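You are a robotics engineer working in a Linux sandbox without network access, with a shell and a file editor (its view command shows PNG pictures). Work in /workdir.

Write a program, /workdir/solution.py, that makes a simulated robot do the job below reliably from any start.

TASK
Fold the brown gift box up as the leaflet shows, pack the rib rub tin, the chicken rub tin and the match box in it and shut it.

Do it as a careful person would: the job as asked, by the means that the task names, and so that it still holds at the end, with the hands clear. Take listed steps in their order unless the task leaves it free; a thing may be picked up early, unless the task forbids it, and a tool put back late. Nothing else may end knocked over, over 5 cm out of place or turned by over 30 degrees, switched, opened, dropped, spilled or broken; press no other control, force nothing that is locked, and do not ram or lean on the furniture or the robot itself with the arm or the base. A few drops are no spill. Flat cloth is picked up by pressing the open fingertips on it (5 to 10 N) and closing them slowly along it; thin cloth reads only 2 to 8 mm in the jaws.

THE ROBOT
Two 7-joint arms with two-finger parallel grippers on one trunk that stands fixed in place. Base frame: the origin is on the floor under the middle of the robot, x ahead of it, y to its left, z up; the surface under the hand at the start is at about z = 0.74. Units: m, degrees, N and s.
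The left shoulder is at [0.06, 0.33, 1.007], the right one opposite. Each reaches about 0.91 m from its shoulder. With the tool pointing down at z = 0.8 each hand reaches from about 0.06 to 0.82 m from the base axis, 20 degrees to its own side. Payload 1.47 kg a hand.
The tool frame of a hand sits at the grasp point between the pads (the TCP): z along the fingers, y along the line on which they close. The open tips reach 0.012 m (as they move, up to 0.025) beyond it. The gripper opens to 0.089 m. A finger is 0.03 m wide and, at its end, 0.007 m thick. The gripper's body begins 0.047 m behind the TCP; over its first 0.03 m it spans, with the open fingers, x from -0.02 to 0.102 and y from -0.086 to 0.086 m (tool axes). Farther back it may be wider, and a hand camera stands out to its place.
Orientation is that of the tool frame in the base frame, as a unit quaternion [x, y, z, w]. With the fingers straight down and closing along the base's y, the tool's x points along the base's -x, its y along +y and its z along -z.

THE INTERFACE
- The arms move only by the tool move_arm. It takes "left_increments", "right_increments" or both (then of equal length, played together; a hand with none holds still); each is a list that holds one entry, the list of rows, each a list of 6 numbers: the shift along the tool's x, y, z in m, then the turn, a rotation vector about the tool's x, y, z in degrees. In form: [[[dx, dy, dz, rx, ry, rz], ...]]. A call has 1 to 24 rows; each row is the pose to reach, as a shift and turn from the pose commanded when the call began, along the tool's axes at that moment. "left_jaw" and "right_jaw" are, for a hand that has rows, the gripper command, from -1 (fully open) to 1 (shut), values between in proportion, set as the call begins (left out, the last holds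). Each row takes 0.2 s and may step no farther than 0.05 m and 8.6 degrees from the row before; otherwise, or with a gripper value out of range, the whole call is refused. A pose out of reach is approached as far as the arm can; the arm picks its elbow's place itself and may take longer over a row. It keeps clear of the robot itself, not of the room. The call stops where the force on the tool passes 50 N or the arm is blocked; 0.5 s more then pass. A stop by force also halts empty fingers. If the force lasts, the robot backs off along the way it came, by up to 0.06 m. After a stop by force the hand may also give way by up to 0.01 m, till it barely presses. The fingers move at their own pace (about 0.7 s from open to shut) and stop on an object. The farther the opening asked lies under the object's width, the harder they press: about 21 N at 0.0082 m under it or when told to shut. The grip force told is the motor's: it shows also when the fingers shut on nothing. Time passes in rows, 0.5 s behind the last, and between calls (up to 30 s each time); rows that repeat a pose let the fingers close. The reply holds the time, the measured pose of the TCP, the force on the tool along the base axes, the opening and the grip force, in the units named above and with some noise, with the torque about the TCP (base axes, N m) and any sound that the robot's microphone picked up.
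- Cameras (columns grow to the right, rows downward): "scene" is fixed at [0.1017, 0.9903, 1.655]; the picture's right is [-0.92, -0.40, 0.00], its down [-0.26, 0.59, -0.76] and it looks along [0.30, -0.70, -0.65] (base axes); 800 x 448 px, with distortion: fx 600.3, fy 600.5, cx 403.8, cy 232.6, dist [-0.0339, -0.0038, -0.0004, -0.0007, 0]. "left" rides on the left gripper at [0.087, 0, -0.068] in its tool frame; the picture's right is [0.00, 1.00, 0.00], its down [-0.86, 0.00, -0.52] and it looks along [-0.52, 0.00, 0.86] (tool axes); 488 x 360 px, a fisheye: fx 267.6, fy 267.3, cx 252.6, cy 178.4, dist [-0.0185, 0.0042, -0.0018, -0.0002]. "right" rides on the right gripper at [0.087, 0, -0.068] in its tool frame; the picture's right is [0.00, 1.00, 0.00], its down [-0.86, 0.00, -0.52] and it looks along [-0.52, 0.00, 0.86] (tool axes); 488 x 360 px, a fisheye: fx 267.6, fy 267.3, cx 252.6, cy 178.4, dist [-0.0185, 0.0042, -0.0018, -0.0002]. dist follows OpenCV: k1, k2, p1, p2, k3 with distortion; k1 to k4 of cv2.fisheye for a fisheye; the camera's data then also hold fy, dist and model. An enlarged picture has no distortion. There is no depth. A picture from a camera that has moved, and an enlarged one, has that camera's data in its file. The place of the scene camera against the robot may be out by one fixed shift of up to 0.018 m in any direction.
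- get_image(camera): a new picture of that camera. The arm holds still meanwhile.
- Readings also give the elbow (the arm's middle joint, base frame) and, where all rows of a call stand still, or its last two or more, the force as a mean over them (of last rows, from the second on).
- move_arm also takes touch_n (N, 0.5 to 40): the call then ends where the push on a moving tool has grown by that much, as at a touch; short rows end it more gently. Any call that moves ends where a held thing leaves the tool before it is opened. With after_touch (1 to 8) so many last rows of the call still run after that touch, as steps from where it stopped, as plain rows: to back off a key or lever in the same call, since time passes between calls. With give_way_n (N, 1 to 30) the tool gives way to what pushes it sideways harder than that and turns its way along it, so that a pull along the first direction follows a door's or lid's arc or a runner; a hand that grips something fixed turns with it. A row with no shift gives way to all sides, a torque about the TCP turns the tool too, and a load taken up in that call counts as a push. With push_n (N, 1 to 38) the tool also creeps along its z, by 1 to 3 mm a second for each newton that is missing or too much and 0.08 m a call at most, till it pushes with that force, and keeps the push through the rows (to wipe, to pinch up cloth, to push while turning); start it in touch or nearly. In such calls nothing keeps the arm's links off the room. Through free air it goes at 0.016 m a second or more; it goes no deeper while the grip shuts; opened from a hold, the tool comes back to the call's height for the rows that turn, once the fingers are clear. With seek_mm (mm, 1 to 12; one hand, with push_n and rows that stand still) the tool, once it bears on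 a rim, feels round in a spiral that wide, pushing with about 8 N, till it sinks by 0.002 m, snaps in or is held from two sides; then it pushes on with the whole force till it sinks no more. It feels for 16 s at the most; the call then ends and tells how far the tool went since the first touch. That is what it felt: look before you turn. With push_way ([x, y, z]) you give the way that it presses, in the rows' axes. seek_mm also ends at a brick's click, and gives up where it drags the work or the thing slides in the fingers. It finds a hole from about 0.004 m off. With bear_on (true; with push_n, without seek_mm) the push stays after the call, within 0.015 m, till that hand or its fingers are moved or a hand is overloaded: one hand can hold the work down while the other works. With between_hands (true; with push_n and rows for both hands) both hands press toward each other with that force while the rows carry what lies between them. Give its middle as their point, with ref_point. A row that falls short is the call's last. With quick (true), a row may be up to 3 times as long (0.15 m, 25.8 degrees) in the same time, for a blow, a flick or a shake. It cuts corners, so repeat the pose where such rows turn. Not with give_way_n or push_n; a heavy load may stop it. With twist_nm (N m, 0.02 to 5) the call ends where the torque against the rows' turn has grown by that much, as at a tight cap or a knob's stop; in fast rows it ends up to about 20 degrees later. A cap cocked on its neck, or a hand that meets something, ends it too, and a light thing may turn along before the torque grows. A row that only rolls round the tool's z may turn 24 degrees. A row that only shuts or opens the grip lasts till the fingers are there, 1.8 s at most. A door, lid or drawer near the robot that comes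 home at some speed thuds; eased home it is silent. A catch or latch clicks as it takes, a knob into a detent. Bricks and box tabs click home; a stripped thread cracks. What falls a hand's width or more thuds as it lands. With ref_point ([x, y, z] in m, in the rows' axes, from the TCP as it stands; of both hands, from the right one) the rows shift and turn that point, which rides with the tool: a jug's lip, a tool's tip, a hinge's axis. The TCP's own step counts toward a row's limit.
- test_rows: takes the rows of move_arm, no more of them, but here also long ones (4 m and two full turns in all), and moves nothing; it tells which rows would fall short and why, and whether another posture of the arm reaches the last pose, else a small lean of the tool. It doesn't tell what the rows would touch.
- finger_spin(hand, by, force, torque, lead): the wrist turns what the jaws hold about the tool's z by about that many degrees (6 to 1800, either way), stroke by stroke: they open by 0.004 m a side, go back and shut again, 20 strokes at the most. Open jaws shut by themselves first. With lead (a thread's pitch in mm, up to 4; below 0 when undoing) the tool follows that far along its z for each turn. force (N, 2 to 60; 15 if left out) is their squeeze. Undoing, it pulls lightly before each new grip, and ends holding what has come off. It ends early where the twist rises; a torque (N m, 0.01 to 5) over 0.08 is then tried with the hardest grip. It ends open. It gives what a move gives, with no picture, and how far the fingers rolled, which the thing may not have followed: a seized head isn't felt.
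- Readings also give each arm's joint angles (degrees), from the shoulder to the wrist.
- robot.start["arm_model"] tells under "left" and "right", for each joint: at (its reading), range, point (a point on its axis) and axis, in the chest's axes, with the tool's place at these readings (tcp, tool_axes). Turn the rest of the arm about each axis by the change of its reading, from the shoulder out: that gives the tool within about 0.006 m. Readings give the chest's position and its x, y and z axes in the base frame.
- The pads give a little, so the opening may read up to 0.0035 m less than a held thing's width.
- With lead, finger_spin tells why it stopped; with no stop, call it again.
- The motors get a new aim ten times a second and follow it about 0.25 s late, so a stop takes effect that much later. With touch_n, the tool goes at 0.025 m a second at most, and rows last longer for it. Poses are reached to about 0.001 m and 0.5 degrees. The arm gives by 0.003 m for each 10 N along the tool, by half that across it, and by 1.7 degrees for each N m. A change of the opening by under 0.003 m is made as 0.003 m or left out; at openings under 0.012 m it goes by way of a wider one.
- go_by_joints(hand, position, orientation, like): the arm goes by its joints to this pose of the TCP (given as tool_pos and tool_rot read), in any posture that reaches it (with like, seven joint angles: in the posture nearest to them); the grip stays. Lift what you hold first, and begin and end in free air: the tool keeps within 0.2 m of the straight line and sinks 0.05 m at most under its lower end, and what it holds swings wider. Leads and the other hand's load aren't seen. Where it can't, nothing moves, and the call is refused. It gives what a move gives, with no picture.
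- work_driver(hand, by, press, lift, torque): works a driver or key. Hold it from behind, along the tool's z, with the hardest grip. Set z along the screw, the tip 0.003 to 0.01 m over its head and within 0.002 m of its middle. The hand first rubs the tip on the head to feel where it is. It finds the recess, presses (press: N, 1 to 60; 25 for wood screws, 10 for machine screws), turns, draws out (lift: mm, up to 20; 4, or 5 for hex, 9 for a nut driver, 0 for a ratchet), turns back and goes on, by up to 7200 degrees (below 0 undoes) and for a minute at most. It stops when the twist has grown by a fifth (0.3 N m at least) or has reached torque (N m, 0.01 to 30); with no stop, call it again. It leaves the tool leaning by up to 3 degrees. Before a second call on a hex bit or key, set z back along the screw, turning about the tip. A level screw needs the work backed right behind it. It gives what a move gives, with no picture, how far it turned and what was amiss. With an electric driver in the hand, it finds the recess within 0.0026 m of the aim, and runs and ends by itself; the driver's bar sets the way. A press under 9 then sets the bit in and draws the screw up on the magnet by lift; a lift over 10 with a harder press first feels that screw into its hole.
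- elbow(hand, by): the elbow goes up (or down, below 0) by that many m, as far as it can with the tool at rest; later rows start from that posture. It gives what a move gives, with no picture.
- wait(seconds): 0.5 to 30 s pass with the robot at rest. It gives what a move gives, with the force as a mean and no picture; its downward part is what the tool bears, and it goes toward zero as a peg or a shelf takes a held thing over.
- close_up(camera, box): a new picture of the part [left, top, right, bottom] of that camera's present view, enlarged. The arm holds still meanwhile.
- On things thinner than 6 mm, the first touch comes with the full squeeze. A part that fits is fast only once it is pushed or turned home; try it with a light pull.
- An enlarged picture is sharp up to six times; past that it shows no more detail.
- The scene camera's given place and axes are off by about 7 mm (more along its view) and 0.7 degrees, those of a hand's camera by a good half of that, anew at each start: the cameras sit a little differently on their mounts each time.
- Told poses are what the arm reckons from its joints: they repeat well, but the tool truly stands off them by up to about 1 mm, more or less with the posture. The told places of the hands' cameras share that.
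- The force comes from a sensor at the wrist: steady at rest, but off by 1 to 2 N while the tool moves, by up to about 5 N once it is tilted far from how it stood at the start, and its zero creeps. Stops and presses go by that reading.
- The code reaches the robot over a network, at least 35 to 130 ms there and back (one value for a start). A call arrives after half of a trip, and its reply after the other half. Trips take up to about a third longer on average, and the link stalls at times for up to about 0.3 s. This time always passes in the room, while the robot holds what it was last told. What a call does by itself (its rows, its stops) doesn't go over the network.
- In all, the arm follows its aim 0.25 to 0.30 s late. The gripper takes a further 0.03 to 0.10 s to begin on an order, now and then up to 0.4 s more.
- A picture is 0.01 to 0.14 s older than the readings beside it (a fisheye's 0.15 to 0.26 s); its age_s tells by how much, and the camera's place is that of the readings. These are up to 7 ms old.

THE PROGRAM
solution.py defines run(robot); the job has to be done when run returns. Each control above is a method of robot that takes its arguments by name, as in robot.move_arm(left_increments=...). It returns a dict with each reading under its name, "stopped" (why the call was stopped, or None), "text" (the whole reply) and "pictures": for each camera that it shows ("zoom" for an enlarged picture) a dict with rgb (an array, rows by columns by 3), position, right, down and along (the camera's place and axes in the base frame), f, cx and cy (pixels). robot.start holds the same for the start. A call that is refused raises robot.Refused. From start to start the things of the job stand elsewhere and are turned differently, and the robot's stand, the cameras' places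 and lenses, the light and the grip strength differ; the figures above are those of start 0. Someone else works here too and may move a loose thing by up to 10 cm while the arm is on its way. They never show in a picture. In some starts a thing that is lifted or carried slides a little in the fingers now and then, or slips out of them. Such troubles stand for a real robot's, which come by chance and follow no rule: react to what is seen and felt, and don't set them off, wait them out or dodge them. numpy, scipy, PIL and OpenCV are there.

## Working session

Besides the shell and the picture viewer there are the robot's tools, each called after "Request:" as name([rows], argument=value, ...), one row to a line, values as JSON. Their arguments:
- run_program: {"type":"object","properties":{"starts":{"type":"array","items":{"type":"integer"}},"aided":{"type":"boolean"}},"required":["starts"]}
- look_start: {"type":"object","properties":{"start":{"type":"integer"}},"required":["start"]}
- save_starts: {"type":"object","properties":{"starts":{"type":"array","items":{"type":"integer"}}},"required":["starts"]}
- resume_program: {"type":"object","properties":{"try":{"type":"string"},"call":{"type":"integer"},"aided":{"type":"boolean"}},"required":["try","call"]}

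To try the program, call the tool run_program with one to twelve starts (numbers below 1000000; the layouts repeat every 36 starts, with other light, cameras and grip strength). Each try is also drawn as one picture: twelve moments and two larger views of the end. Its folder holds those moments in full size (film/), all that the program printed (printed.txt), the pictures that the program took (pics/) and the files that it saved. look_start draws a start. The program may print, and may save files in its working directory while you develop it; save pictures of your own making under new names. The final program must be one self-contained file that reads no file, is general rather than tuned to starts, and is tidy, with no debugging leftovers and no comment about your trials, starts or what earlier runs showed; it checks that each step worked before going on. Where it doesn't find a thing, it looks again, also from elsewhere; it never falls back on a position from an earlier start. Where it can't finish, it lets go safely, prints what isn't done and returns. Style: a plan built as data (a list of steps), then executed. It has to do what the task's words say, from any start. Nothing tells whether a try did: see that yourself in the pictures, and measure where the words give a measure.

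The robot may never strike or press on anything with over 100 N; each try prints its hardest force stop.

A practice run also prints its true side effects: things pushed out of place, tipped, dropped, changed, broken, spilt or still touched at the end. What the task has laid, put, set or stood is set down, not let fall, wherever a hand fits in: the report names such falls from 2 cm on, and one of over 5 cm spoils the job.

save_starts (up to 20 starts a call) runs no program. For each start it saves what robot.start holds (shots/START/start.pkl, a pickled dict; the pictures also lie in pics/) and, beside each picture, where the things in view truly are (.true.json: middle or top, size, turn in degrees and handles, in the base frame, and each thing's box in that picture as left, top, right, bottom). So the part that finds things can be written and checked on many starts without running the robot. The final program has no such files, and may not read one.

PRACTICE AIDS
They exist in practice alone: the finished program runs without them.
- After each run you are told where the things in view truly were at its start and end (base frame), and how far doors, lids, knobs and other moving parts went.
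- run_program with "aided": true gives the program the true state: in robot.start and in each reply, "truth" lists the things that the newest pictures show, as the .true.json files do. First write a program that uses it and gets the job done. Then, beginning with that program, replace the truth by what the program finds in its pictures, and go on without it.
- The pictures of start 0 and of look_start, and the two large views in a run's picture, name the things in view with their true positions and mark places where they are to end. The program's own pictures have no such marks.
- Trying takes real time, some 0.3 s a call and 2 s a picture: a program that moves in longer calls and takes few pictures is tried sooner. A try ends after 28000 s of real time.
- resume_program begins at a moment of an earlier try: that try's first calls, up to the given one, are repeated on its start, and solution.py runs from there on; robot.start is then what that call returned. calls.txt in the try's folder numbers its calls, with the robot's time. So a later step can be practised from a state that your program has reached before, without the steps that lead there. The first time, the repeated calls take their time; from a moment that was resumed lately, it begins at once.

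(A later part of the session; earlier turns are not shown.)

```bash
cd /workdir && cat src/p5_job.py
```

```text
# ---------------------------------------------------------------- the job

SQUARE = -90  # the box's yaw when its front wall faces the robot
PINCHED = 0.0032  # the opening of jaws that are shut on the card
WALL = 0.0095  # that of jaws shut on a finished side wall
REACH = 0.67  # how far from its shoulder a hand grips from above with ease
RISING = [{'back': angle} for angle in range(0, 90, 15)]
SHUTTING = [{'lid': lid, 'flap': flap}
            for lid, flap in ((5, 55), (25, 60), (45, 65), (56, 100), (65, 60), (68, 105), (80, 55), (85, 95))]
Load = namedtuple('Load', 'hand rest')  # a hand that carries an item, and where it could set it down


def on_front(box):
    return box.pinch('front', 72, -111.5, (0, 1), (-1, 0))


def on_wing(box):
    return box.pinch('left wing', -132, 210, (1, 0), (0, -1))


def on_flap(box, hand):
    return box.pinch('flap', SIDE[hand] * 68, 305, (-SIDE[hand], -0.47), (0, -1))


def over_side(box, hand, x, z, lean, opening=0.0):
    """The pose with the inner finger's pad ending at this place by a side wall, the hand leaning outward."""
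    k = SIDE[hand]
    R = rot(box.V(0, 1, 0), k * lean) @ rot(box.V(1, 0, 0), 3) @ pointing(-UP, box.V(0, 1, 0))
    return pad(box.P(k * x, -42, z + 2.5), R, opening, box.V(-k, 0, 0))


def shoulder(hand):
    return np.array([0.06, -SIDE[hand] * 0.33, 1.007])


def reach(hand, point):
    return np.linalg.norm((point - shoulder(hand))[:2])


class Job:
    """What is known of the things on the table, and all that is done with them."""

    def __init__(self, robot):
        self.arms = Arms(robot)
        self.edge = None
        self.box = BLANK
        self.items = {}
        self.held = None
        self.load = None
        self.views, self.looked = [], None

    @property
    def bench(self):
        """The box as it is now, at the place where both arms can work on it."""
        return self.box.laid((max(0.495, self.edge + 0.1), 0), SQUARE)

    # ------------------------------------------------------------ looking

    def stand_by(self, *hands):
        """Brings hands to where they are out of the way and their cameras see the box."""
        for hand in hands:
            k = SIDE[hand]
            pose = Pose(self.bench.P(k * 258, -20, 367), rot((1, 0, 0), k * 15) @ down(-k * 90))
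            if not self.arms.aim[hand].near(pose, 0.005, 2):
                self.arms.go(hand, pose, 'watch')

    def look_round(self):
        """Pictures in all directions from high above the table."""
        def above(hand, turn):
            return Pose(np.array([0.47, -SIDE[hand] * 0.2, TABLE + 0.34]), down(180 - SIDE[hand] * turn))

        arms = self.arms
        arms.move({hand: [Pose(above(hand, 0).p, arms.aim[hand].R)] for hand in HANDS}, dict.fromkeys(HANDS, WIDE), free=True)
        for hand in HANDS:
            arms.go(hand, above(hand, 0), 'survey')
        views = arms.views()
        for turn in (0, 90, 180):
            arms.move({hand: [above(hand, turn + 22.5 * i) for i in range(1, 5)] for hand in HANDS}, turn=23)
            views += arms.views()
        return views

    def survey(self):
        views = self.look_round()
        found = fit(views, find_blank(views, find_edge(views)), 'card', calibrate=True)
        require(found.sound(300), 'the flat box is not in view')
        self.box, self.edge = found.thing, find_edge(views)
        for name in ITEMS:
            self.items[name] = find_item(views, name, GRID[..., 0] > self.edge)
            require(self.items[name], f'the {name} is not in view')

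    def pictures(self):
        """Pictures from both hands: new ones, unless nothing has happened since the last."""
        if self.looked is not self.arms.reply:
            self.views = self.arms.views()
            self.looked = self.arms.reply
        return self.views

    def look(self, *ways):
        """Finds the box anew; `ways` are other ways in which it may be folded by now."""
        found = find_box(self.pictures(), self.box, ways, self.edge)
        require(found, 'the box is not in view')
        self.box = found
        return found

    def search_box(self, ways):
        """With both hands free: finds the box, from other places too if need be."""
        found = find_box(self.pictures(), self.box, ways, self.edge)
        if not found:
            found = find_box(self.look_round(), self.box, ways, self.edge)
            self.stand_by(*HANDS)
        require(found, 'the box is not in view')
        self.box = found

    def confirm_fold(self, plate, angle):
        """Checks by looking that a plate has left the place where it stood unfolded."""
        self.box = self.box.bent({plate: angle})
        folded = self.look()
        if left_behind(self.pictures(), folded.bent({plate: 0}), folded, self.edge):
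            self.box = folded.bent({plate: 0})
            raise Failed(f'the {plate} did not fold')

    # ------------------------------------------------------------ holding and letting go

    def draw_back(self, *hands):
        """Lets go with these hands and takes them away."""
        arms = self.arms
        away = {hand: arms.aim[hand].back(0.08) for hand in hands if arms.aim[hand].p[2] < TABLE + 0.3}
        jaws = {hand: arms.opening(hand) + 0.028 for hand in away if 0.001 < arms.opening(hand) < 0.08}
        if jaws:
            arms.grip(jaws)
        if away:
            arms.move({hand: [pose, pose.shifted([0, -SIDE[hand] * np.clip(0.25 + SIDE[hand] * pose.p[1], 0, 0.15), 0.06])]
                       for hand, pose in away.items()}, free=True)
        self.stand_by(*hands)

    def carried(self, hand, box):
        """The pose of a hand that holds the box, if the box is to lie like this."""
        turn, (p, R) = box.R @ self.box.R.T, self.arms.aim[hand]
        return Pose(box.c + turn @ (p - self.box.c), turn @ R)

    def strayed(self, distance, angle):
        box, bench = self.box, self.bench
        return box.angle('back') > 45 and not Pose(box.c, box.R).near(Pose(bench.c, bench.R), distance, angle)

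    def slide_home(self, hand):
        """Slides the box with the hand that holds it back to its place, if it has strayed."""
        self.look()
        if self.strayed(0.012, 3):
            self.arms.move({hand: [self.carried(hand, self.bench)]}, step=0.012, turn=3)
            self.box = self.bench

    def take_hold(self, hand, pose, posture, what):
        """A hand comes from outside and above, and pinches the card; the other one then lets go."""
        arms = self.arms
        arms.go(hand, pose.back(0.11).shifted([0, -SIDE[hand] * 0.1 * abs(pose.R[2, 2]), 0.04]), posture)
        arms.move({hand: [pose.back(0.06), pose]}, {hand: 0.045}, step=0.03, free=True)
        arms.grip({hand: 0})
        arms.has(hand, PINCHED, 0.0012, what)
        self.draw_back(OTHER[hand])

    def hold_front(self):
        self.take_hold('right', on_front(self.look()), 'front', 'the front wall')
        self.slide_home('right')

    def hold_flap(self, hand):
        self.take_hold(hand, on_flap(self.look(), hand), 'flap', 'the tuck flap')

    def hold_ears(self):
        """The left hand pinches both left ears and presses them on the floor, which keeps both walls upright."""
        arms = self.arms
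        self.hold(Job.hold_front)
        box = self.look().bent({'left front ear': 90, 'left back ear': 90})
        R = rot(box.V(1, 0, 0), 1) @ pointing(-UP, box.V(0, -1, 0))

        def on_ear(wall, along):
            return tip(box.bent(back=wall).P(-104.8 - along, 70.6, on='left back ear'), R, PINCHED)

        def front(wall):
            return on_front(box.bent(front=wall))

        # The back wall is set upright by its ear alone first, so that the two ears come close enough together.
        lean = min(box.angle('back'), 86)
        first = on_ear(lean, 52)
        arms.go('left', first.shifted(box.V(-0.01, -0.02, 0.15)), 'ears')
        arms.move({'left': [first.shifted(UP * 0.07), first]}, {'left': 0.055}, step=0.03, free=True)
        arms.grip({'left': 0})
        arms.has('left', PINCHED, 0.0012, 'the back ear')
        arms.move({'left': [on_ear(a, 52) for a in [*steps(lean, 90, 4), 90, 90]]})
        arms.move({'left': [on_ear(90, 52)] * 3 + [on_ear(80, 66.5)], 'right': [front(80)]}, {'left': 0.04}, step=0.008)
        arms.grip({'left': 0})
        arms.has('left', PINCHED, 0.0012, 'the ears')
        arms.move({'left': [on_ear(a, 66.5) for a in (83, 86, 88, 90)], 'right': [front(a) for a in (83, 86, 88, 90)]})
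        last = on_ear(90, 66.5)
        short = np.clip(arms.pose('left').p[2] - last.p[2], 0, 0.005)
        arms.move({'left': [last.shifted(-UP * short)] * 2 + [last.shifted(UP * 0.001)] * 2})
        self.box = box.bent(front=90, back=90)
        self.draw_back('right')
        box = self.look()
        require(min(box.angle('front'), box.angle('back')) > 83, 'the walls did not come upright')

    def hold_side(self, hand):
        """A hand pinches a finished side wall."""
        arms = self.arms
        if arms.aim[hand].p[2] > TABLE + 0.1:
            box = self.look()
            arms.go(hand, over_side(box, hand, 110, 150, 0, 0.04), 'side')
            arms.move({hand: [over_side(box, hand, 85, 110, 0, 0.04), over_side(box, hand, 85, 40, 0, 0.04)]},
                      {hand: 0.04}, step=0.02, free=True)
        arms.move({hand: [over_side(self.box, hand, 100, 40, 0, WALL)] * 3}, {hand: 0})
        arms.has(hand, WALL, 0.002, 'the side wall')
        self.draw_back(OTHER[hand])
        self.slide_home(hand)

    def stand_free(self, *ways):
        """Both hands let go and stand by, and the box is at its place."""
        self.draw_back(*HANDS)
        self.search_box(ways)
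        if self.strayed(0.035, 8) and self.box.angle('lid') < 20:
            self.hold_front()
            self.draw_back('right')

    def hold(self, how, *details):
        """Sees to it that the box is held in this way."""
        if self.held != (how, *details):
            how(self, *details)
            self.held = (how, *details)

    def recover(self, ways):
        """After a mishap: what is still carried is set down, and the hands let go."""
        load, self.load, self.held = self.load, None, None
        if load and load.hand in self.arms.holding:
            self.put_back(*load)
        self.arms.holding.clear()
        if self.edge is not None:
            self.stand_free(*ways)

    # ------------------------------------------------------------ bringing the blank to the table's edge

    def next_stroke(self, box):
        """The shift of the blank's middle and the turn that come next on its way; None once it lies right."""
        goal = box.laid((self.edge + 0.105, np.interp(self.edge, [0.2, 0.38], [0.12, 0.06])), SQUARE)
        turn, middle = wrap(goal.yaw - box.yaw), box.P(0, 55)
        shift = goal.P(0, 55) - middle
        if abs(turn) < 2.5 and abs(shift[0]) < 0.006 and abs(shift[1]) < 0.02:
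            return None
        if abs(turn) > 33:
            shift = np.array([max(self.edge + 0.16, 0.41), 0, middle[2]]) - middle
        share = 0.12 / max(0.12, np.linalg.norm(shift))
        return shift * share, np.clip(turn, -33, 33) * (share * -shift[0] < 0.1 or share == 1)

    def after_stroke(self, box, shift, turn):
        return box.swung((0, 55, 0), (0, 0, 1), turn).moved(shift)

    def stroke(self, shift, turn):
        """Both hands press their fingertips on the blank and drag it. It follows only in part, so they go farther."""
        arms, middle = self.arms, self.box.P(0, 55, 0)
        shift, turn = shift / 0.9, turn / 0.9

        def tips(*stations):
            return {hand: [tip(middle + shift * t + rot(UP, turn * (t - 0.5)) @ (0, -SIDE[hand] * 0.11, height),
                               rot((1, 0, 0), SIDE[hand] * 15) @ down(0)) for t, height in stations] for hand in HANDS}

        arms.move(tips((0, 0.05)), dict.fromkeys(HANDS, 0), free=True)
        arms.move(tips((0, 0.007)), step=0.025)
        arms.press(tips(*[(0, 0.007)] * 5), 8)
        ways = tips(*[(t, 0.007) for t in np.linspace(0, 1, 7)])
        arms.move({hand: [pose.shifted(arms.aim[hand].p - way[0].p) for pose in way[1:]]
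                   for hand, way in ways.items()}, step=0.008)
        arms.move(tips((1, 0.03)), step=0.012, free=True)

    def over_blank(self, hand):
        return Pose(np.array([self.box.P(0, 55)[0] + 0.04, -SIDE[hand] * 0.17, TABLE + 0.27]), down(0))

    def drag_to_edge(self):
        """Drags the blank till its front wall sticks out over the table's edge."""
        for hand in HANDS:
            self.arms.go(hand, self.over_blank(hand), 'drag')
        for _ in range(14):
            stroke = self.next_stroke(self.look())
            if not stroke:
                return
            self.stroke(*stroke)
            self.box = self.after_stroke(self.box, *stroke)
            self.arms.move({hand: [self.over_blank(hand)] for hand in HANDS})
        raise Failed('the blank does not follow the fingers')

    # ------------------------------------------------------------ folding

    def raise_front(self):
        """The left hand holds the floor down; the right one hooks the front wall from below and creases it."""
        arms = self.arms
        if self.box.angle('front') > 35:
            self.hold(Job.hold_front)
        else:
            self.drag_to_edge()
            self.hook_front()
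        box, first = self.box, self.box.angle('front')
        self.box, self.held = box.bent(front=71), (Job.hold_front,)
        creasing = [on_front(box.bent(front=a)).shifted(-UP * 0.002 * min(1, (a - first) / 30))
                    for a in [*steps(first, 143, 7), 143, 143]]
        arms.move({'right': creasing + [on_front(box.bent(front=a)) for a in steps(143, 71, 8)]})
        arms.grip({'right': 0.02})
        arms.move({'right': [on_front(self.look())]}, free=True)
        arms.grip({'right': 0})
        arms.has('right', PINCHED, 0.0012, 'the front wall')

    def hook_front(self):
        arms, box, opening = self.arms, self.box, 0.058
        pinch = on_front(box.bent(front=57))

        def hook(y, z):
            return pad(box.P(72, y, z), pinch.R, opening, box.V(0, -1, 0))

        def on_floor(z):
            return tip(box.P(-50, -5, z), rot(box.V(1, 0, 0), -10) @ pointing(-UP, box.V(0, 1, 0)), 0.08)

        arms.move({'left': [on_floor(60), on_floor(10)]}, {'left': 0.08})
        arms.bear_down('left', 20)
        arms.go('right', hook(-141, -22).shifted(box.V(0, 0.04, 0.13)), 'hook')
        arms.move({'right': [hook(-141, 30), hook(-141, -22)]}, {'right': opening}, step=0.03)
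        arms.move({'right': [hook(-126, -22), hook(-122, -5), hook(-117, 10), pinch]}, step=0.007)
        arms.grip({'right': 0})
        self.box = box.bent(front=57)
        self.draw_back('left')
        if arms.opening('right') < 0.001:
            self.box = box
        arms.has('right', PINCHED, 0.0012, 'the front wall')

    def raise_back(self):
        """The right hand tips the blank, so that the left one can pinch the lid's wing and bend the back wall by it."""
< truncated lines 333-430 >
... camera; gives whether it is in view."""
        near = np.linalg.norm(GRID - self.items[name].c, axis=-1) < 0.22
        found = find_item(self.arms.views([hand]), name, near)
        self.items[name] = found or self.items[name]
        return found is not None

    def search_item(self, name):
        found = find_item(self.look_round(), name, GRID[..., 0] > self.edge)
        require(found, f'the {name} is not in view')
        self.items[name] = found
        self.stand_by(*HANDS)

    def pull_nearer(self, name, hand):
        """Drags an item that lies too far off for a grip from above, with the fingertips on its top."""
        arms, outward = self.arms, unit((self.items[name].c - shoulder(hand)) * (1, 1, 0))
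        R = pointing(outward * sin(30) - UP * cos(30), -outward)

        def on_top(height):
            return tip(self.items[name].c + UP * (ITEMS[name].height / 1000 + height) - outward * 0.012, R)

        arms.go(hand, on_top(0.13), 'reach')
        if self.see_item(hand, name):
            pull = -outward * (reach(hand, self.items[name].c) - REACH + 0.05)
            arms.move({hand: [on_top(0.04), on_top(0.012)]}, {hand: 0}, step=0.025, free=True)
            arms.press({hand: [arms.aim[hand]] * 6}, 7)
            arms.press({hand: [arms.aim[hand].shifted(pull * t) for t in steps(0, 1, 0.06)]}, 7)
            arms.move({hand: [arms.aim[hand].shifted(UP * 0.13)]}, step=0.03, free=True)
            self.items[name] = self.items[name].moved(pull * 0.8)
        if not self.see_item(hand, name):
            self.search_item(name)

    def reach_for(self, name):
        """Brings the nearer hand over an item and makes sure that it lies there; gives that hand."""
        for _ in range(6):
            place = self.items[name].c
            hand = 'left' if place[1] > 0 else 'right'
            if reach(hand, place) > REACH:
                self.pull_nearer(name, hand)
                continue
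            self.arms.go(hand, self.grasp(name, hand).shifted(UP * 0.13), 'pick')
            if not self.see_item(hand, name):
                self.search_item(name)
            elif np.linalg.norm(self.items[name].c - place) < 0.03:
                return hand
        raise Failed(f'the {name} cannot be reached')

    def take(self, name):
        """Shuts a hand on an item; gives that hand."""
        arms, width = self.arms, ITEMS[name].width / 1000
        hand = self.reach_for(name)
        pose = self.grasp(name, hand)
        if pose.gap(arms.aim[hand])[1] > 90:
            arms.go(hand, pose.shifted(UP * 0.13), 'pick')
        arms.move({hand: [pose.shifted(UP * 0.1), pose.shifted(UP * 0.025)]}, {hand: width + 0.026}, free=True)
        require(not arms.move({hand: [pose]}, touch_n=6), f'a finger came down on the {name}')
        arms.grip({hand: 0})
        arms.has(hand, width, 0.004, f'the {name}')
        self.load = Load(hand, pose)
        return hand

    def set_down(self, hand, pose):
        """Lowers what a hand holds till it rests, and opens the jaws just enough."""
        arms = self.arms
        arms.move({hand: [pose.shifted(-UP * 0.005)]}, step=0.006, touch_n=4)
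        require(arms.pose(hand).p[2] < pose.p[2] + 0.018, 'something is in the way')
        self.load = None
        arms.move({hand: [arms.aim[hand]]}, {hand: arms.opening(hand) + 0.006}, free=True)
        arms.move({hand: [pose.shifted(UP * 0.022)]}, free=True)

    def put_back(self, hand, pose):
        """Takes what a hand holds high over everything to a place on the table and sets it down."""
        aim, high = self.arms.aim[hand], pose.shifted(UP * 0.11)
        self.arms.move({hand: [aim.shifted(UP * (high.p[2] - aim.p[2])), high]})
        self.set_down(hand, pose)

    def room_needed(self):
        """The cells of the table that the blank sweeps on its way, and that the fingers need beside it."""
        stations = [self.bench.moved((0, y, 0)) for y in (-0.055, 0.055)]
        box = self.box
        while stroke := self.next_stroke(box):
            stations += [self.after_stroke(box, stroke[0] * t, stroke[1] * t) for t in (0.25, 0.5, 0.75, 1)]
            box = stations[-1]
        stations += [box.laid((box.c + self.bench.c) / 2, SQUARE)]
        return np.any([footprint(station, 0.02) for station in stations], axis=0)

    def make_room(self):
        """Sets aside the items that lie where the blank has to pass."""
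        needed = self.room_needed()
        for name in sorted(ITEMS, key=lambda name: -abs(self.items[name].c[1])):
            if (footprint(self.items[name]) & needed).any():
                self.set_aside(name, self.free_spot(name, needed))

    def free_spot(self, name, needed):
        x, y = GRID[..., 0] - self.edge, np.abs(GRID[..., 1])
        free = (clearance(needed) > 0.07) & (x > 0.085) & (x < 0.36) & (y < 0.5) & (GRID[..., 0] < REACH)
        for other in set(ITEMS) - {name}:
            free &= clearance(footprint(self.items[other])) > 0.085
        require(free.any(), f'there is no free place for the {name}')
        return GRID[free][np.linalg.norm(GRID[free] - self.items[name].c, axis=1).argmin()]

    def set_aside(self, name, spot):
        arms, hand = self.arms, self.take(name)
        grasp, shift = arms.aim[hand], spot - self.items[name].c
        arms.move({hand: [grasp.shifted(UP * 0.035), grasp.shifted(shift + UP * 0.035), grasp.shifted(shift + UP * 0.015)]})
        self.set_down(hand, grasp.shifted(shift))
        self.items[name] = self.items[name].moved(shift)
        arms.move({hand: [grasp.shifted(shift + UP * 0.15)]})

    def in_box(self, x, y, z, opening=0.0):
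        """The pose with the fingertips at this place and the jaws closing along the box."""
        return tip(self.box.P(x, y, z), pointing(-UP, self.box.V(0, -1, 0)) @ rot((0, 1, 0), -3), opening)

    def put_in(self, name, place):
        """Carries an item low over the table to the box, looks how it sits in the jaws, and sets it down inside."""
        arms, width = self.arms, ITEMS[name].width / 1000
        hand = self.take(name)
        k, grasp = SIDE[hand], arms.aim[hand]
        lifted, beside = grasp.shifted(UP * 0.03), self.in_box(k * 215, -8, 36, width)
        turn = k * (k * (bearing(beside.R) - bearing(grasp.R)) % 360)
        way = [Pose(lifted.p + (beside.p - lifted.p) * t, rot(UP, turn * t) @ grasp.R) for t in steps(0, 1, 0.25)]
        arms.move({hand: [lifted, *way]})
        self.load = Load(hand, beside.shifted(-UP * 0.03))
        self.items[name] = item = self.items[name].carried(grasp, arms.aim[hand])

        self.look()
        seen = fit_item([view for view in self.pictures() if view.hand == hand], item)
        ahead = ((seen.thing if seen.sound(12) else item).c - arms.aim[hand].p) @ arms.aim[hand].R[:, 0] * 1000
        require(-32 < ahead < 4, f'the {name} has slid in the jaws')
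        arms.move({hand: [beside.shifted(UP * 0.065), self.in_box(place, 4 + ahead, 101, width)]})
        self.set_down(hand, self.in_box(place, 4 + ahead, 9, width))
        return hand

    def push_along(self, hand, name, place, end):
        """The shut fingers push an item in the box from one place toward an end wall."""
        way = np.sign(end)
        behind = way * (ITEMS[name].width / 2 + 12.3)
        first, last = place - behind - way * 5, end - behind
        self.arms.move({hand: [self.in_box(first, 1, 30)] * 2}, {hand: 0})
        require(not self.arms.move({hand: [self.in_box(first, 1, 6)]}, touch_n=6), f'a finger came down on the {name}')
        self.arms.move({hand: [self.in_box(last, 1, 6), self.in_box(last - way * 4, 1, 20)]}, step=0.01)

    def pack(self, name, place, end):
        """Sets an item down in the box at `place`, where the gripper fits in, and pushes it along to `end`."""
        arms = self.arms
        seen = find_packed(self.pictures(), name, self.look())
        if seen is None:
            hand, x = self.put_in(name, place), place
        else:
            hand, x = 'left' if end < 0 else 'right', seen[0]
            arms.go(hand, self.in_box(0, -8, 140), 'ears')
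        if end != place and (end - x) * np.sign(end) > 5:
            self.push_along(hand, name, x, end)
        arms.move({hand: [arms.aim[hand].shifted(UP * 0.09), self.in_box(SIDE[hand] * 150, -8, 140)]})
        self.stand_by(hand)
        seen = find_packed(self.pictures(), name, self.look())
        require(seen is not None, f'the {name} is not in the box')
        require(end == place or (end - seen[0]) * np.sign(end) < 8, f'the {name} is not at its end of the box')

    # ------------------------------------------------------------ shutting

    def crease_flap(self):
        arms, box = self.arms, self.box
        self.box = box.bent(flap=58)
        arms.move({'left': [on_flap(box.bent(flap=a), 'left') for a in steps(box.angle('flap'), 122, 8)]})
        arms.move({'left': [on_flap(box.bent(flap=a), 'left') for a in steps(122, 58, 8)]})

    def fold_wing(self, hand):
        """One finger pushes a wing round, then the jaws squeeze it flat on the lid; it springs back to a right angle."""
        arms, box, k, wing = self.arms, self.look(), SIDE[hand], f'{hand} wing'
        R = pointing(box.V(-k, 0, 0, 'lid'), box.V(0, -1, 0, 'lid'))

        def behind(angle, gap=0):
            point = box.bent({wing: angle}).P(k * 139, 208, -3.2 * abs(cos(angle)) - gap, wing)
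            return pad(point, R, 0.085, box.V(0, 0, 1, 'lid'), 0.0032)

        start, flat = behind(0, 14), tip(box.P(k * 62, 208, CARD, 'lid'), R, 0.006)
        arms.go(hand, start.back(0.11).shifted(box.V(0, -0.05, 0.03)), 'lid')
        arms.move({hand: [start.back(0.04), start]}, {hand: 0.085}, free=True)
        arms.move({hand: list(map(behind, np.linspace(0, 125, 10)))})
        arms.move({hand: [flat] * 4}, {hand: 0.012})
        arms.move({hand: [flat] * 3 + [behind(a, 3) for a in (120, 105, 90, 75)] + [behind(75, 3).back(0.07)]},
                  {hand: 0.085}, free=True)
        self.draw_back(hand)
        self.confirm_fold(wing, 88)

    def tuck(self):
        """The left hand leads the lid down by its flap and the flap in behind the front wall; the right one backs the box."""
        arms, box = self.arms, self.look()
        R, front = pointing(-UP, box.V(-1, 0, 0)), box.V(0, -1, 0)

        def behind(lid, flap, along, gap=0):
            bent = box.bent(lid=lid, flap=flap)
            gap += 3.2 * abs(R[:, 1] @ bent.V(0, 0, 1, 'flap'))
            return pad(bent.P(-15, 269 + along, -gap, 'flap'), R, 0.085, front, 0.0032)

        stop = tip(box.P(-15, 83, 62), pointing(box.V(-0.7, -0.45, -0.55), box.V(0, 1, 0)))
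        first = box.angle('lid'), box.angle('flap'), 36
        arms.go('right', stop.shifted(box.V(0.12, 0.03, 0.05)), 'backstop')
        arms.move({'right': [stop.shifted(box.V(0, 0.015, 0)), stop]}, {'right': 0}, free=True)
        arms.go('left', behind(*first, 25).shifted(box.V(-0.1, 0, 0.04)), 'tuck')
        arms.move({'left': [behind(*first, 25)]}, {'left': 0.085})
        keys = [first] + [(max(lid, first[0]), flap, 36) for lid, flap in ((25, 85), (45, 108), (58, 118)) if flap > first[1]]
        arms.move({'left': [behind(*key) for key in tween(keys, [5] * 3)]})
        # The front finger now keeps the flap inside, while the rear one pushes the lid down.
        pressing = (-47, 96), (-48, 89), (-53, 86), (-62, 84), (-73, 82), (-73, 79)
        arms.move({'left': [pad(box.P(-15, y, z), R, 0.085, front) for y, z in pressing]}, step=0.004)
        arms.move({'left': [arms.aim['left'].shifted(UP * 0.1)],
                   'right': [stop.shifted(box.V(0, 0.02, 0)), stop.shifted(box.V(0.14, 0.03, 0.06))]}, free=True)
        self.stand_by(*HANDS)
        self.box = box.bent(lid=75, flap=100)
        box = self.look(*SHUTTING)
        require(box.angle('lid') > 63 and box.angle('flap') > 80, 'the flap did not go in')

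    def press_lid(self):
        arms, box = self.arms, self.look()

        def at(z):
            return tip(box.P(0, -48, z), pointing(-UP, box.V(-1, 0, 0)))

        arms.go('left', at(180), 'tuck')
        arms.move({'left': [at(150)] * 3 + [at(135)]}, {'left': 0})
        arms.move({'left': [at(73.5)]}, step=0.005, touch_n=18)
        short = arms.pose('left').p[2] - at(76).p[2]
        self.draw_back('left')
        self.box = box.bent(lid=90, flap=90)
        require(short < 0.004, 'something keeps the lid up')
        require(self.look(*SHUTTING).angle('lid') > 80, 'the lid did not stay shut')


# A step: what it does, by which action, how the box is held for it, and how the box may be folded if it fails.
Step = namedtuple('Step', 'what action details hold ways', defaults=((), None, ()))
FREE, FRONT, EARS = (Job.stand_free,), (Job.hold_front,), (Job.hold_ears,)

PLAN = [
    Step('find the box and the things to pack', Job.survey),
    Step('make room for the folding', Job.make_room),
    Step('raise the front wall', Job.raise_front),
    Step('raise the back wall', Job.raise_back, hold=FRONT, ways=RISING),
    Step('fold the left back ear in', Job.fold_ear, ('left', 'back'), FRONT),
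    Step('fold the left front ear in', Job.fold_ear, ('left', 'front'), FRONT),
    Step('fold the right front ear in', Job.fold_ear, ('right', 'front'), EARS),
    Step('fold the right back ear in', Job.fold_ear, ('right', 'back'), EARS),
    Step('roll the right side wall in', Job.roll_side, ('right',), EARS),
    Step('roll the left side wall in', Job.roll_side, ('left',), (Job.hold_side, 'right')),
    Step('pack the match box', Job.pack, ('match box', -30, -66), FREE),
    Step('pack the rib rub tin', Job.pack, ('rib rub tin', 26, 62), FREE),
    Step('pack the chicken rub tin', Job.pack, ('chicken rub tin', -4, -4), FREE),
    Step('crease the tuck flap', Job.crease_flap, hold=(Job.hold_flap, 'left')),
    Step("fold the lid's right wing", Job.fold_wing, ('right',), (Job.hold_flap, 'left')),
    Step("fold the lid's left wing", Job.fold_wing, ('left',), (Job.hold_flap, 'right')),
    Step('tuck the flap in', Job.tuck, hold=FREE, ways=SHUTTING),
    Step('press the lid shut', Job.press_lid),
]
TRIES = 3


def carry_out(job, step):
    """Does one step, anew if it goes wrong; gives whether it is done."""
    for _ in range(TRIES):
        try:
            if step.hold:
                job.hold(*step.hold)
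            step.action(job, *step.details)
            return True
        except Failed as trouble:
            print(f'Could not {step.what}: {trouble}.')
            try:
                job.recover(step.ways)
            except Failed as worse:
                print(f'Could not draw the hands back: {worse}.')
    return False


def run(robot):
    job = Job(robot)
    for number, step in enumerate(PLAN):
        if not carry_out(job, step):
            print('Not done:', '; '.join(left.what for left in PLAN[number:]) + '.')
            return
    print('The box is folded, packed and shut.')
```

```bash
cd /workdir && sed -n 328,435p src/p5_job.py
```

```text
            self.box = box
        arms.has('right', PINCHED, 0.0012, 'the front wall')

    def raise_back(self):
        """The right hand tips the blank, so that the left one can pinch the lid's wing and bend the back wall by it."""
        arms, box, bench = self.arms, self.box, self.bench
        halfway = np.clip(0.44, self.edge + 0.09, self.edge + 0.15), box.c[1]

        def state(tilt, back, lid, front, way):
            place = [np.interp(way, [0, 0.5, 1], [box.c[i], halfway[i], bench.c[i]]) for i in (0, 1)]
            level = box.laid(place, box.yaw + wrap(SQUARE - box.yaw) * way)
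            return level.bent(front=71 + front, back=back, lid=lid).swung((0, 0, 0), (0, 1, 0), tilt).grounded()

        def lead(keys, counts):
            states = [state(*key) for key in tween(keys, counts)]
            self.box = states[-1]
            arms.move({'left': list(map(on_wing, states)), 'right': list(map(on_front, states))})

        first = max(0, box.angle('back'))
        start, upright, creased = (13 * (first < 25), first, 0, 0, 0.5), (0, 85, 0, 0, 1), (0, 143, -13, -14, 1)
        self.box = state(0, first, 0, 0, 0.5)
        arms.move({'right': [on_front(state(*key)) for key in tween([(0, first, 0, 0, 0), start], [6])]})
        wing = on_wing(state(*start))
        arms.go('left', wing.back(0.08).shifted(UP * 0.1), 'wing' if first < 45 else 'lid')
        arms.move({'left': [wing.back(0.06), wing]}, {'left': 0.05}, step=0.025)
        arms.grip({'left': 0})
        arms.has('left', PINCHED, 0.0012, "the lid's wing")
        rising = [key for key in [(11, 15, 6, 6, 0.5), (0, 50, 4, 6, 0.5)] if key[1] > first]
        lead([start, *rising, upright], [4, 7, 8][2 - len(rising):])
        lead([upright, creased], [9])
        arms.wait(11)
        lead([creased, upright], [9])
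        self.box = self.box.bent(back=76)
        self.draw_back('left')

    def fold_ear(self, hand, wall):
        """The shut fingers push an ear round till it lies flat on its wall; it springs back to a right angle."""
        arms, box, ear = self.arms, self.look(), f'{hand} {wall} ear'
        k, out = SIDE[hand], 1 if wall == 'back' else -1
        slant, swing, roll = (25, 17, 0.3) if wall == 'back' else (35, 4, 0)
        along = pointing(box.V(-k * cos(slant), -out * sin(slant), 0, wall), box.V(0, out * roll, 1, wall))

        def behind(angle, gap=0, height=24):
            R = rot(box.V(0, 1, 0, wall), -k * np.interp(angle, [90, 140], [0, swing])) @ along
            bent = box.bent({ear: angle})
            gap += np.abs(R.T @ bent.V(0, 0, 1, ear)) @ (16, 6.3, 0)
            return tip(bent.P(k * (146.8 - 8 * sin(angle)), out * (66.5 + height), -gap, ear), R)

        start, end = behind(0, 10, 38), behind(70, 4)
        arms.go(hand, start.back(0.07).shifted(UP * 0.11), f'{wall} ear')
        arms.move({hand: [start.back(0.06), start]}, {hand: 0}, free=True)
        arms.move({hand: [behind(0, 0, 32), *map(behind, np.linspace(15, 178, 12)), behind(178)]})
        arms.move({hand: [*(behind(a, 4) for a in steps(178, 70, 18)),
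                          end.back(0.07).shifted(UP * 0.05), end.back(0.09).shifted(UP * 0.1)]})
        self.stand_by(hand)
        self.confirm_fold(ear, 89)

    def roll_side(self, hand):
        """Raises a side wall, rolls it over the ears into the box and presses its tabs into the floor's slots."""
        arms, box, k, holder = self.arms, self.look(), SIDE[hand], OTHER[hand]

        def finger(*place):
            return over_side(box, hand, *place)

        def tipped(angle):
            return self.carried(holder, box.swung((-k * 108.2, 0, 0), (0, 1, 0), -k * angle))

        level, half, full = tipped(0), tipped(5), tipped(11)
        under = finger(238, 12, 50)
        outside = under.shifted(box.V(k * 0.06, 0, 0.004))
        arms.go(hand, outside.shifted(UP * 0.13), 'side')
        arms.move({hand: [outside.shifted(UP * 0.065), outside], holder: [half, full]}, {hand: 0})
        arms.move({hand: [under]}, step=0.02)
        arc = [finger(108.2 + r * cos(a) + 10 * sin(a), 1.4 + r * sin(a) - 14 * cos(a), lean)
               for a, r, lean in tween([(12, 130, 50), (92, 118, 35)], [11])]
        arms.move({hand: [under, under, *arc], holder: [half, level]})

        arms.clicks = 0
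        over = [(92, 120, 33), (73, 104, 30), (62, 79, 30), (64, 58, 20), (66, 45, 12)]
        arms.move({hand: [finger(*place, 0.06) for place in over]}, {hand: 0.06}, step=0.012)
        arms.move({hand: [finger(74, 36, 5, 0.04), finger(74, 8, 0, 0.04)]}, {hand: 0.04}, step=0.01)
        for opening in (0.03, 0.02):
            arms.move({hand: [finger(111 - opening * 1000, 8, 0, opening)]}, {hand: opening})
        arms.move({hand: [finger(100, 8, 0, WALL)] * 3}, {hand: 0})
        arms.has(hand, WALL, 0.002, 'the side wall')

        astride = finger(70, 14, 0, 0.07)
        arms.move({hand: [astride]}, {hand: 0.07})
        arms.press({hand: [astride] * 8}, 15)
        arms.move({hand: [finger(70, 40, 0, 0.07)]}, free=True)
        require(arms.clicks >= 2, "the side wall's tabs did not click home")
        self.box = box.bent({f'{hand} {part}': 90 for part in ('outer', 'top', 'inner', 'front ear', 'back ear')})

    # ------------------------------------------------------------ the things that go into the box

    def grasp(self, name, hand):
        """The pose that holds an item by its long sides."""
        item, easiest = self.items[name], SIDE[hand] * 60
        R = down(easiest + wrap(item.yaw - easiest, 180))
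        return tip(item.c + R[:, 0] * 0.012 + UP * 0.006, R @ rot((0, 1, 0), -3), ITEMS[name].width / 1000)

    def see_item(self, hand, name):
        """Finds an item anew with one hand's camera; gives whether it is in view."""
        near = np.linalg.norm(GRID - self.items[name].c, axis=-1) < 0.22
        found = find_item(self.arms.views([hand]), name, near)
        self.items[name] = found or self.items[name]
        return found is not None
```

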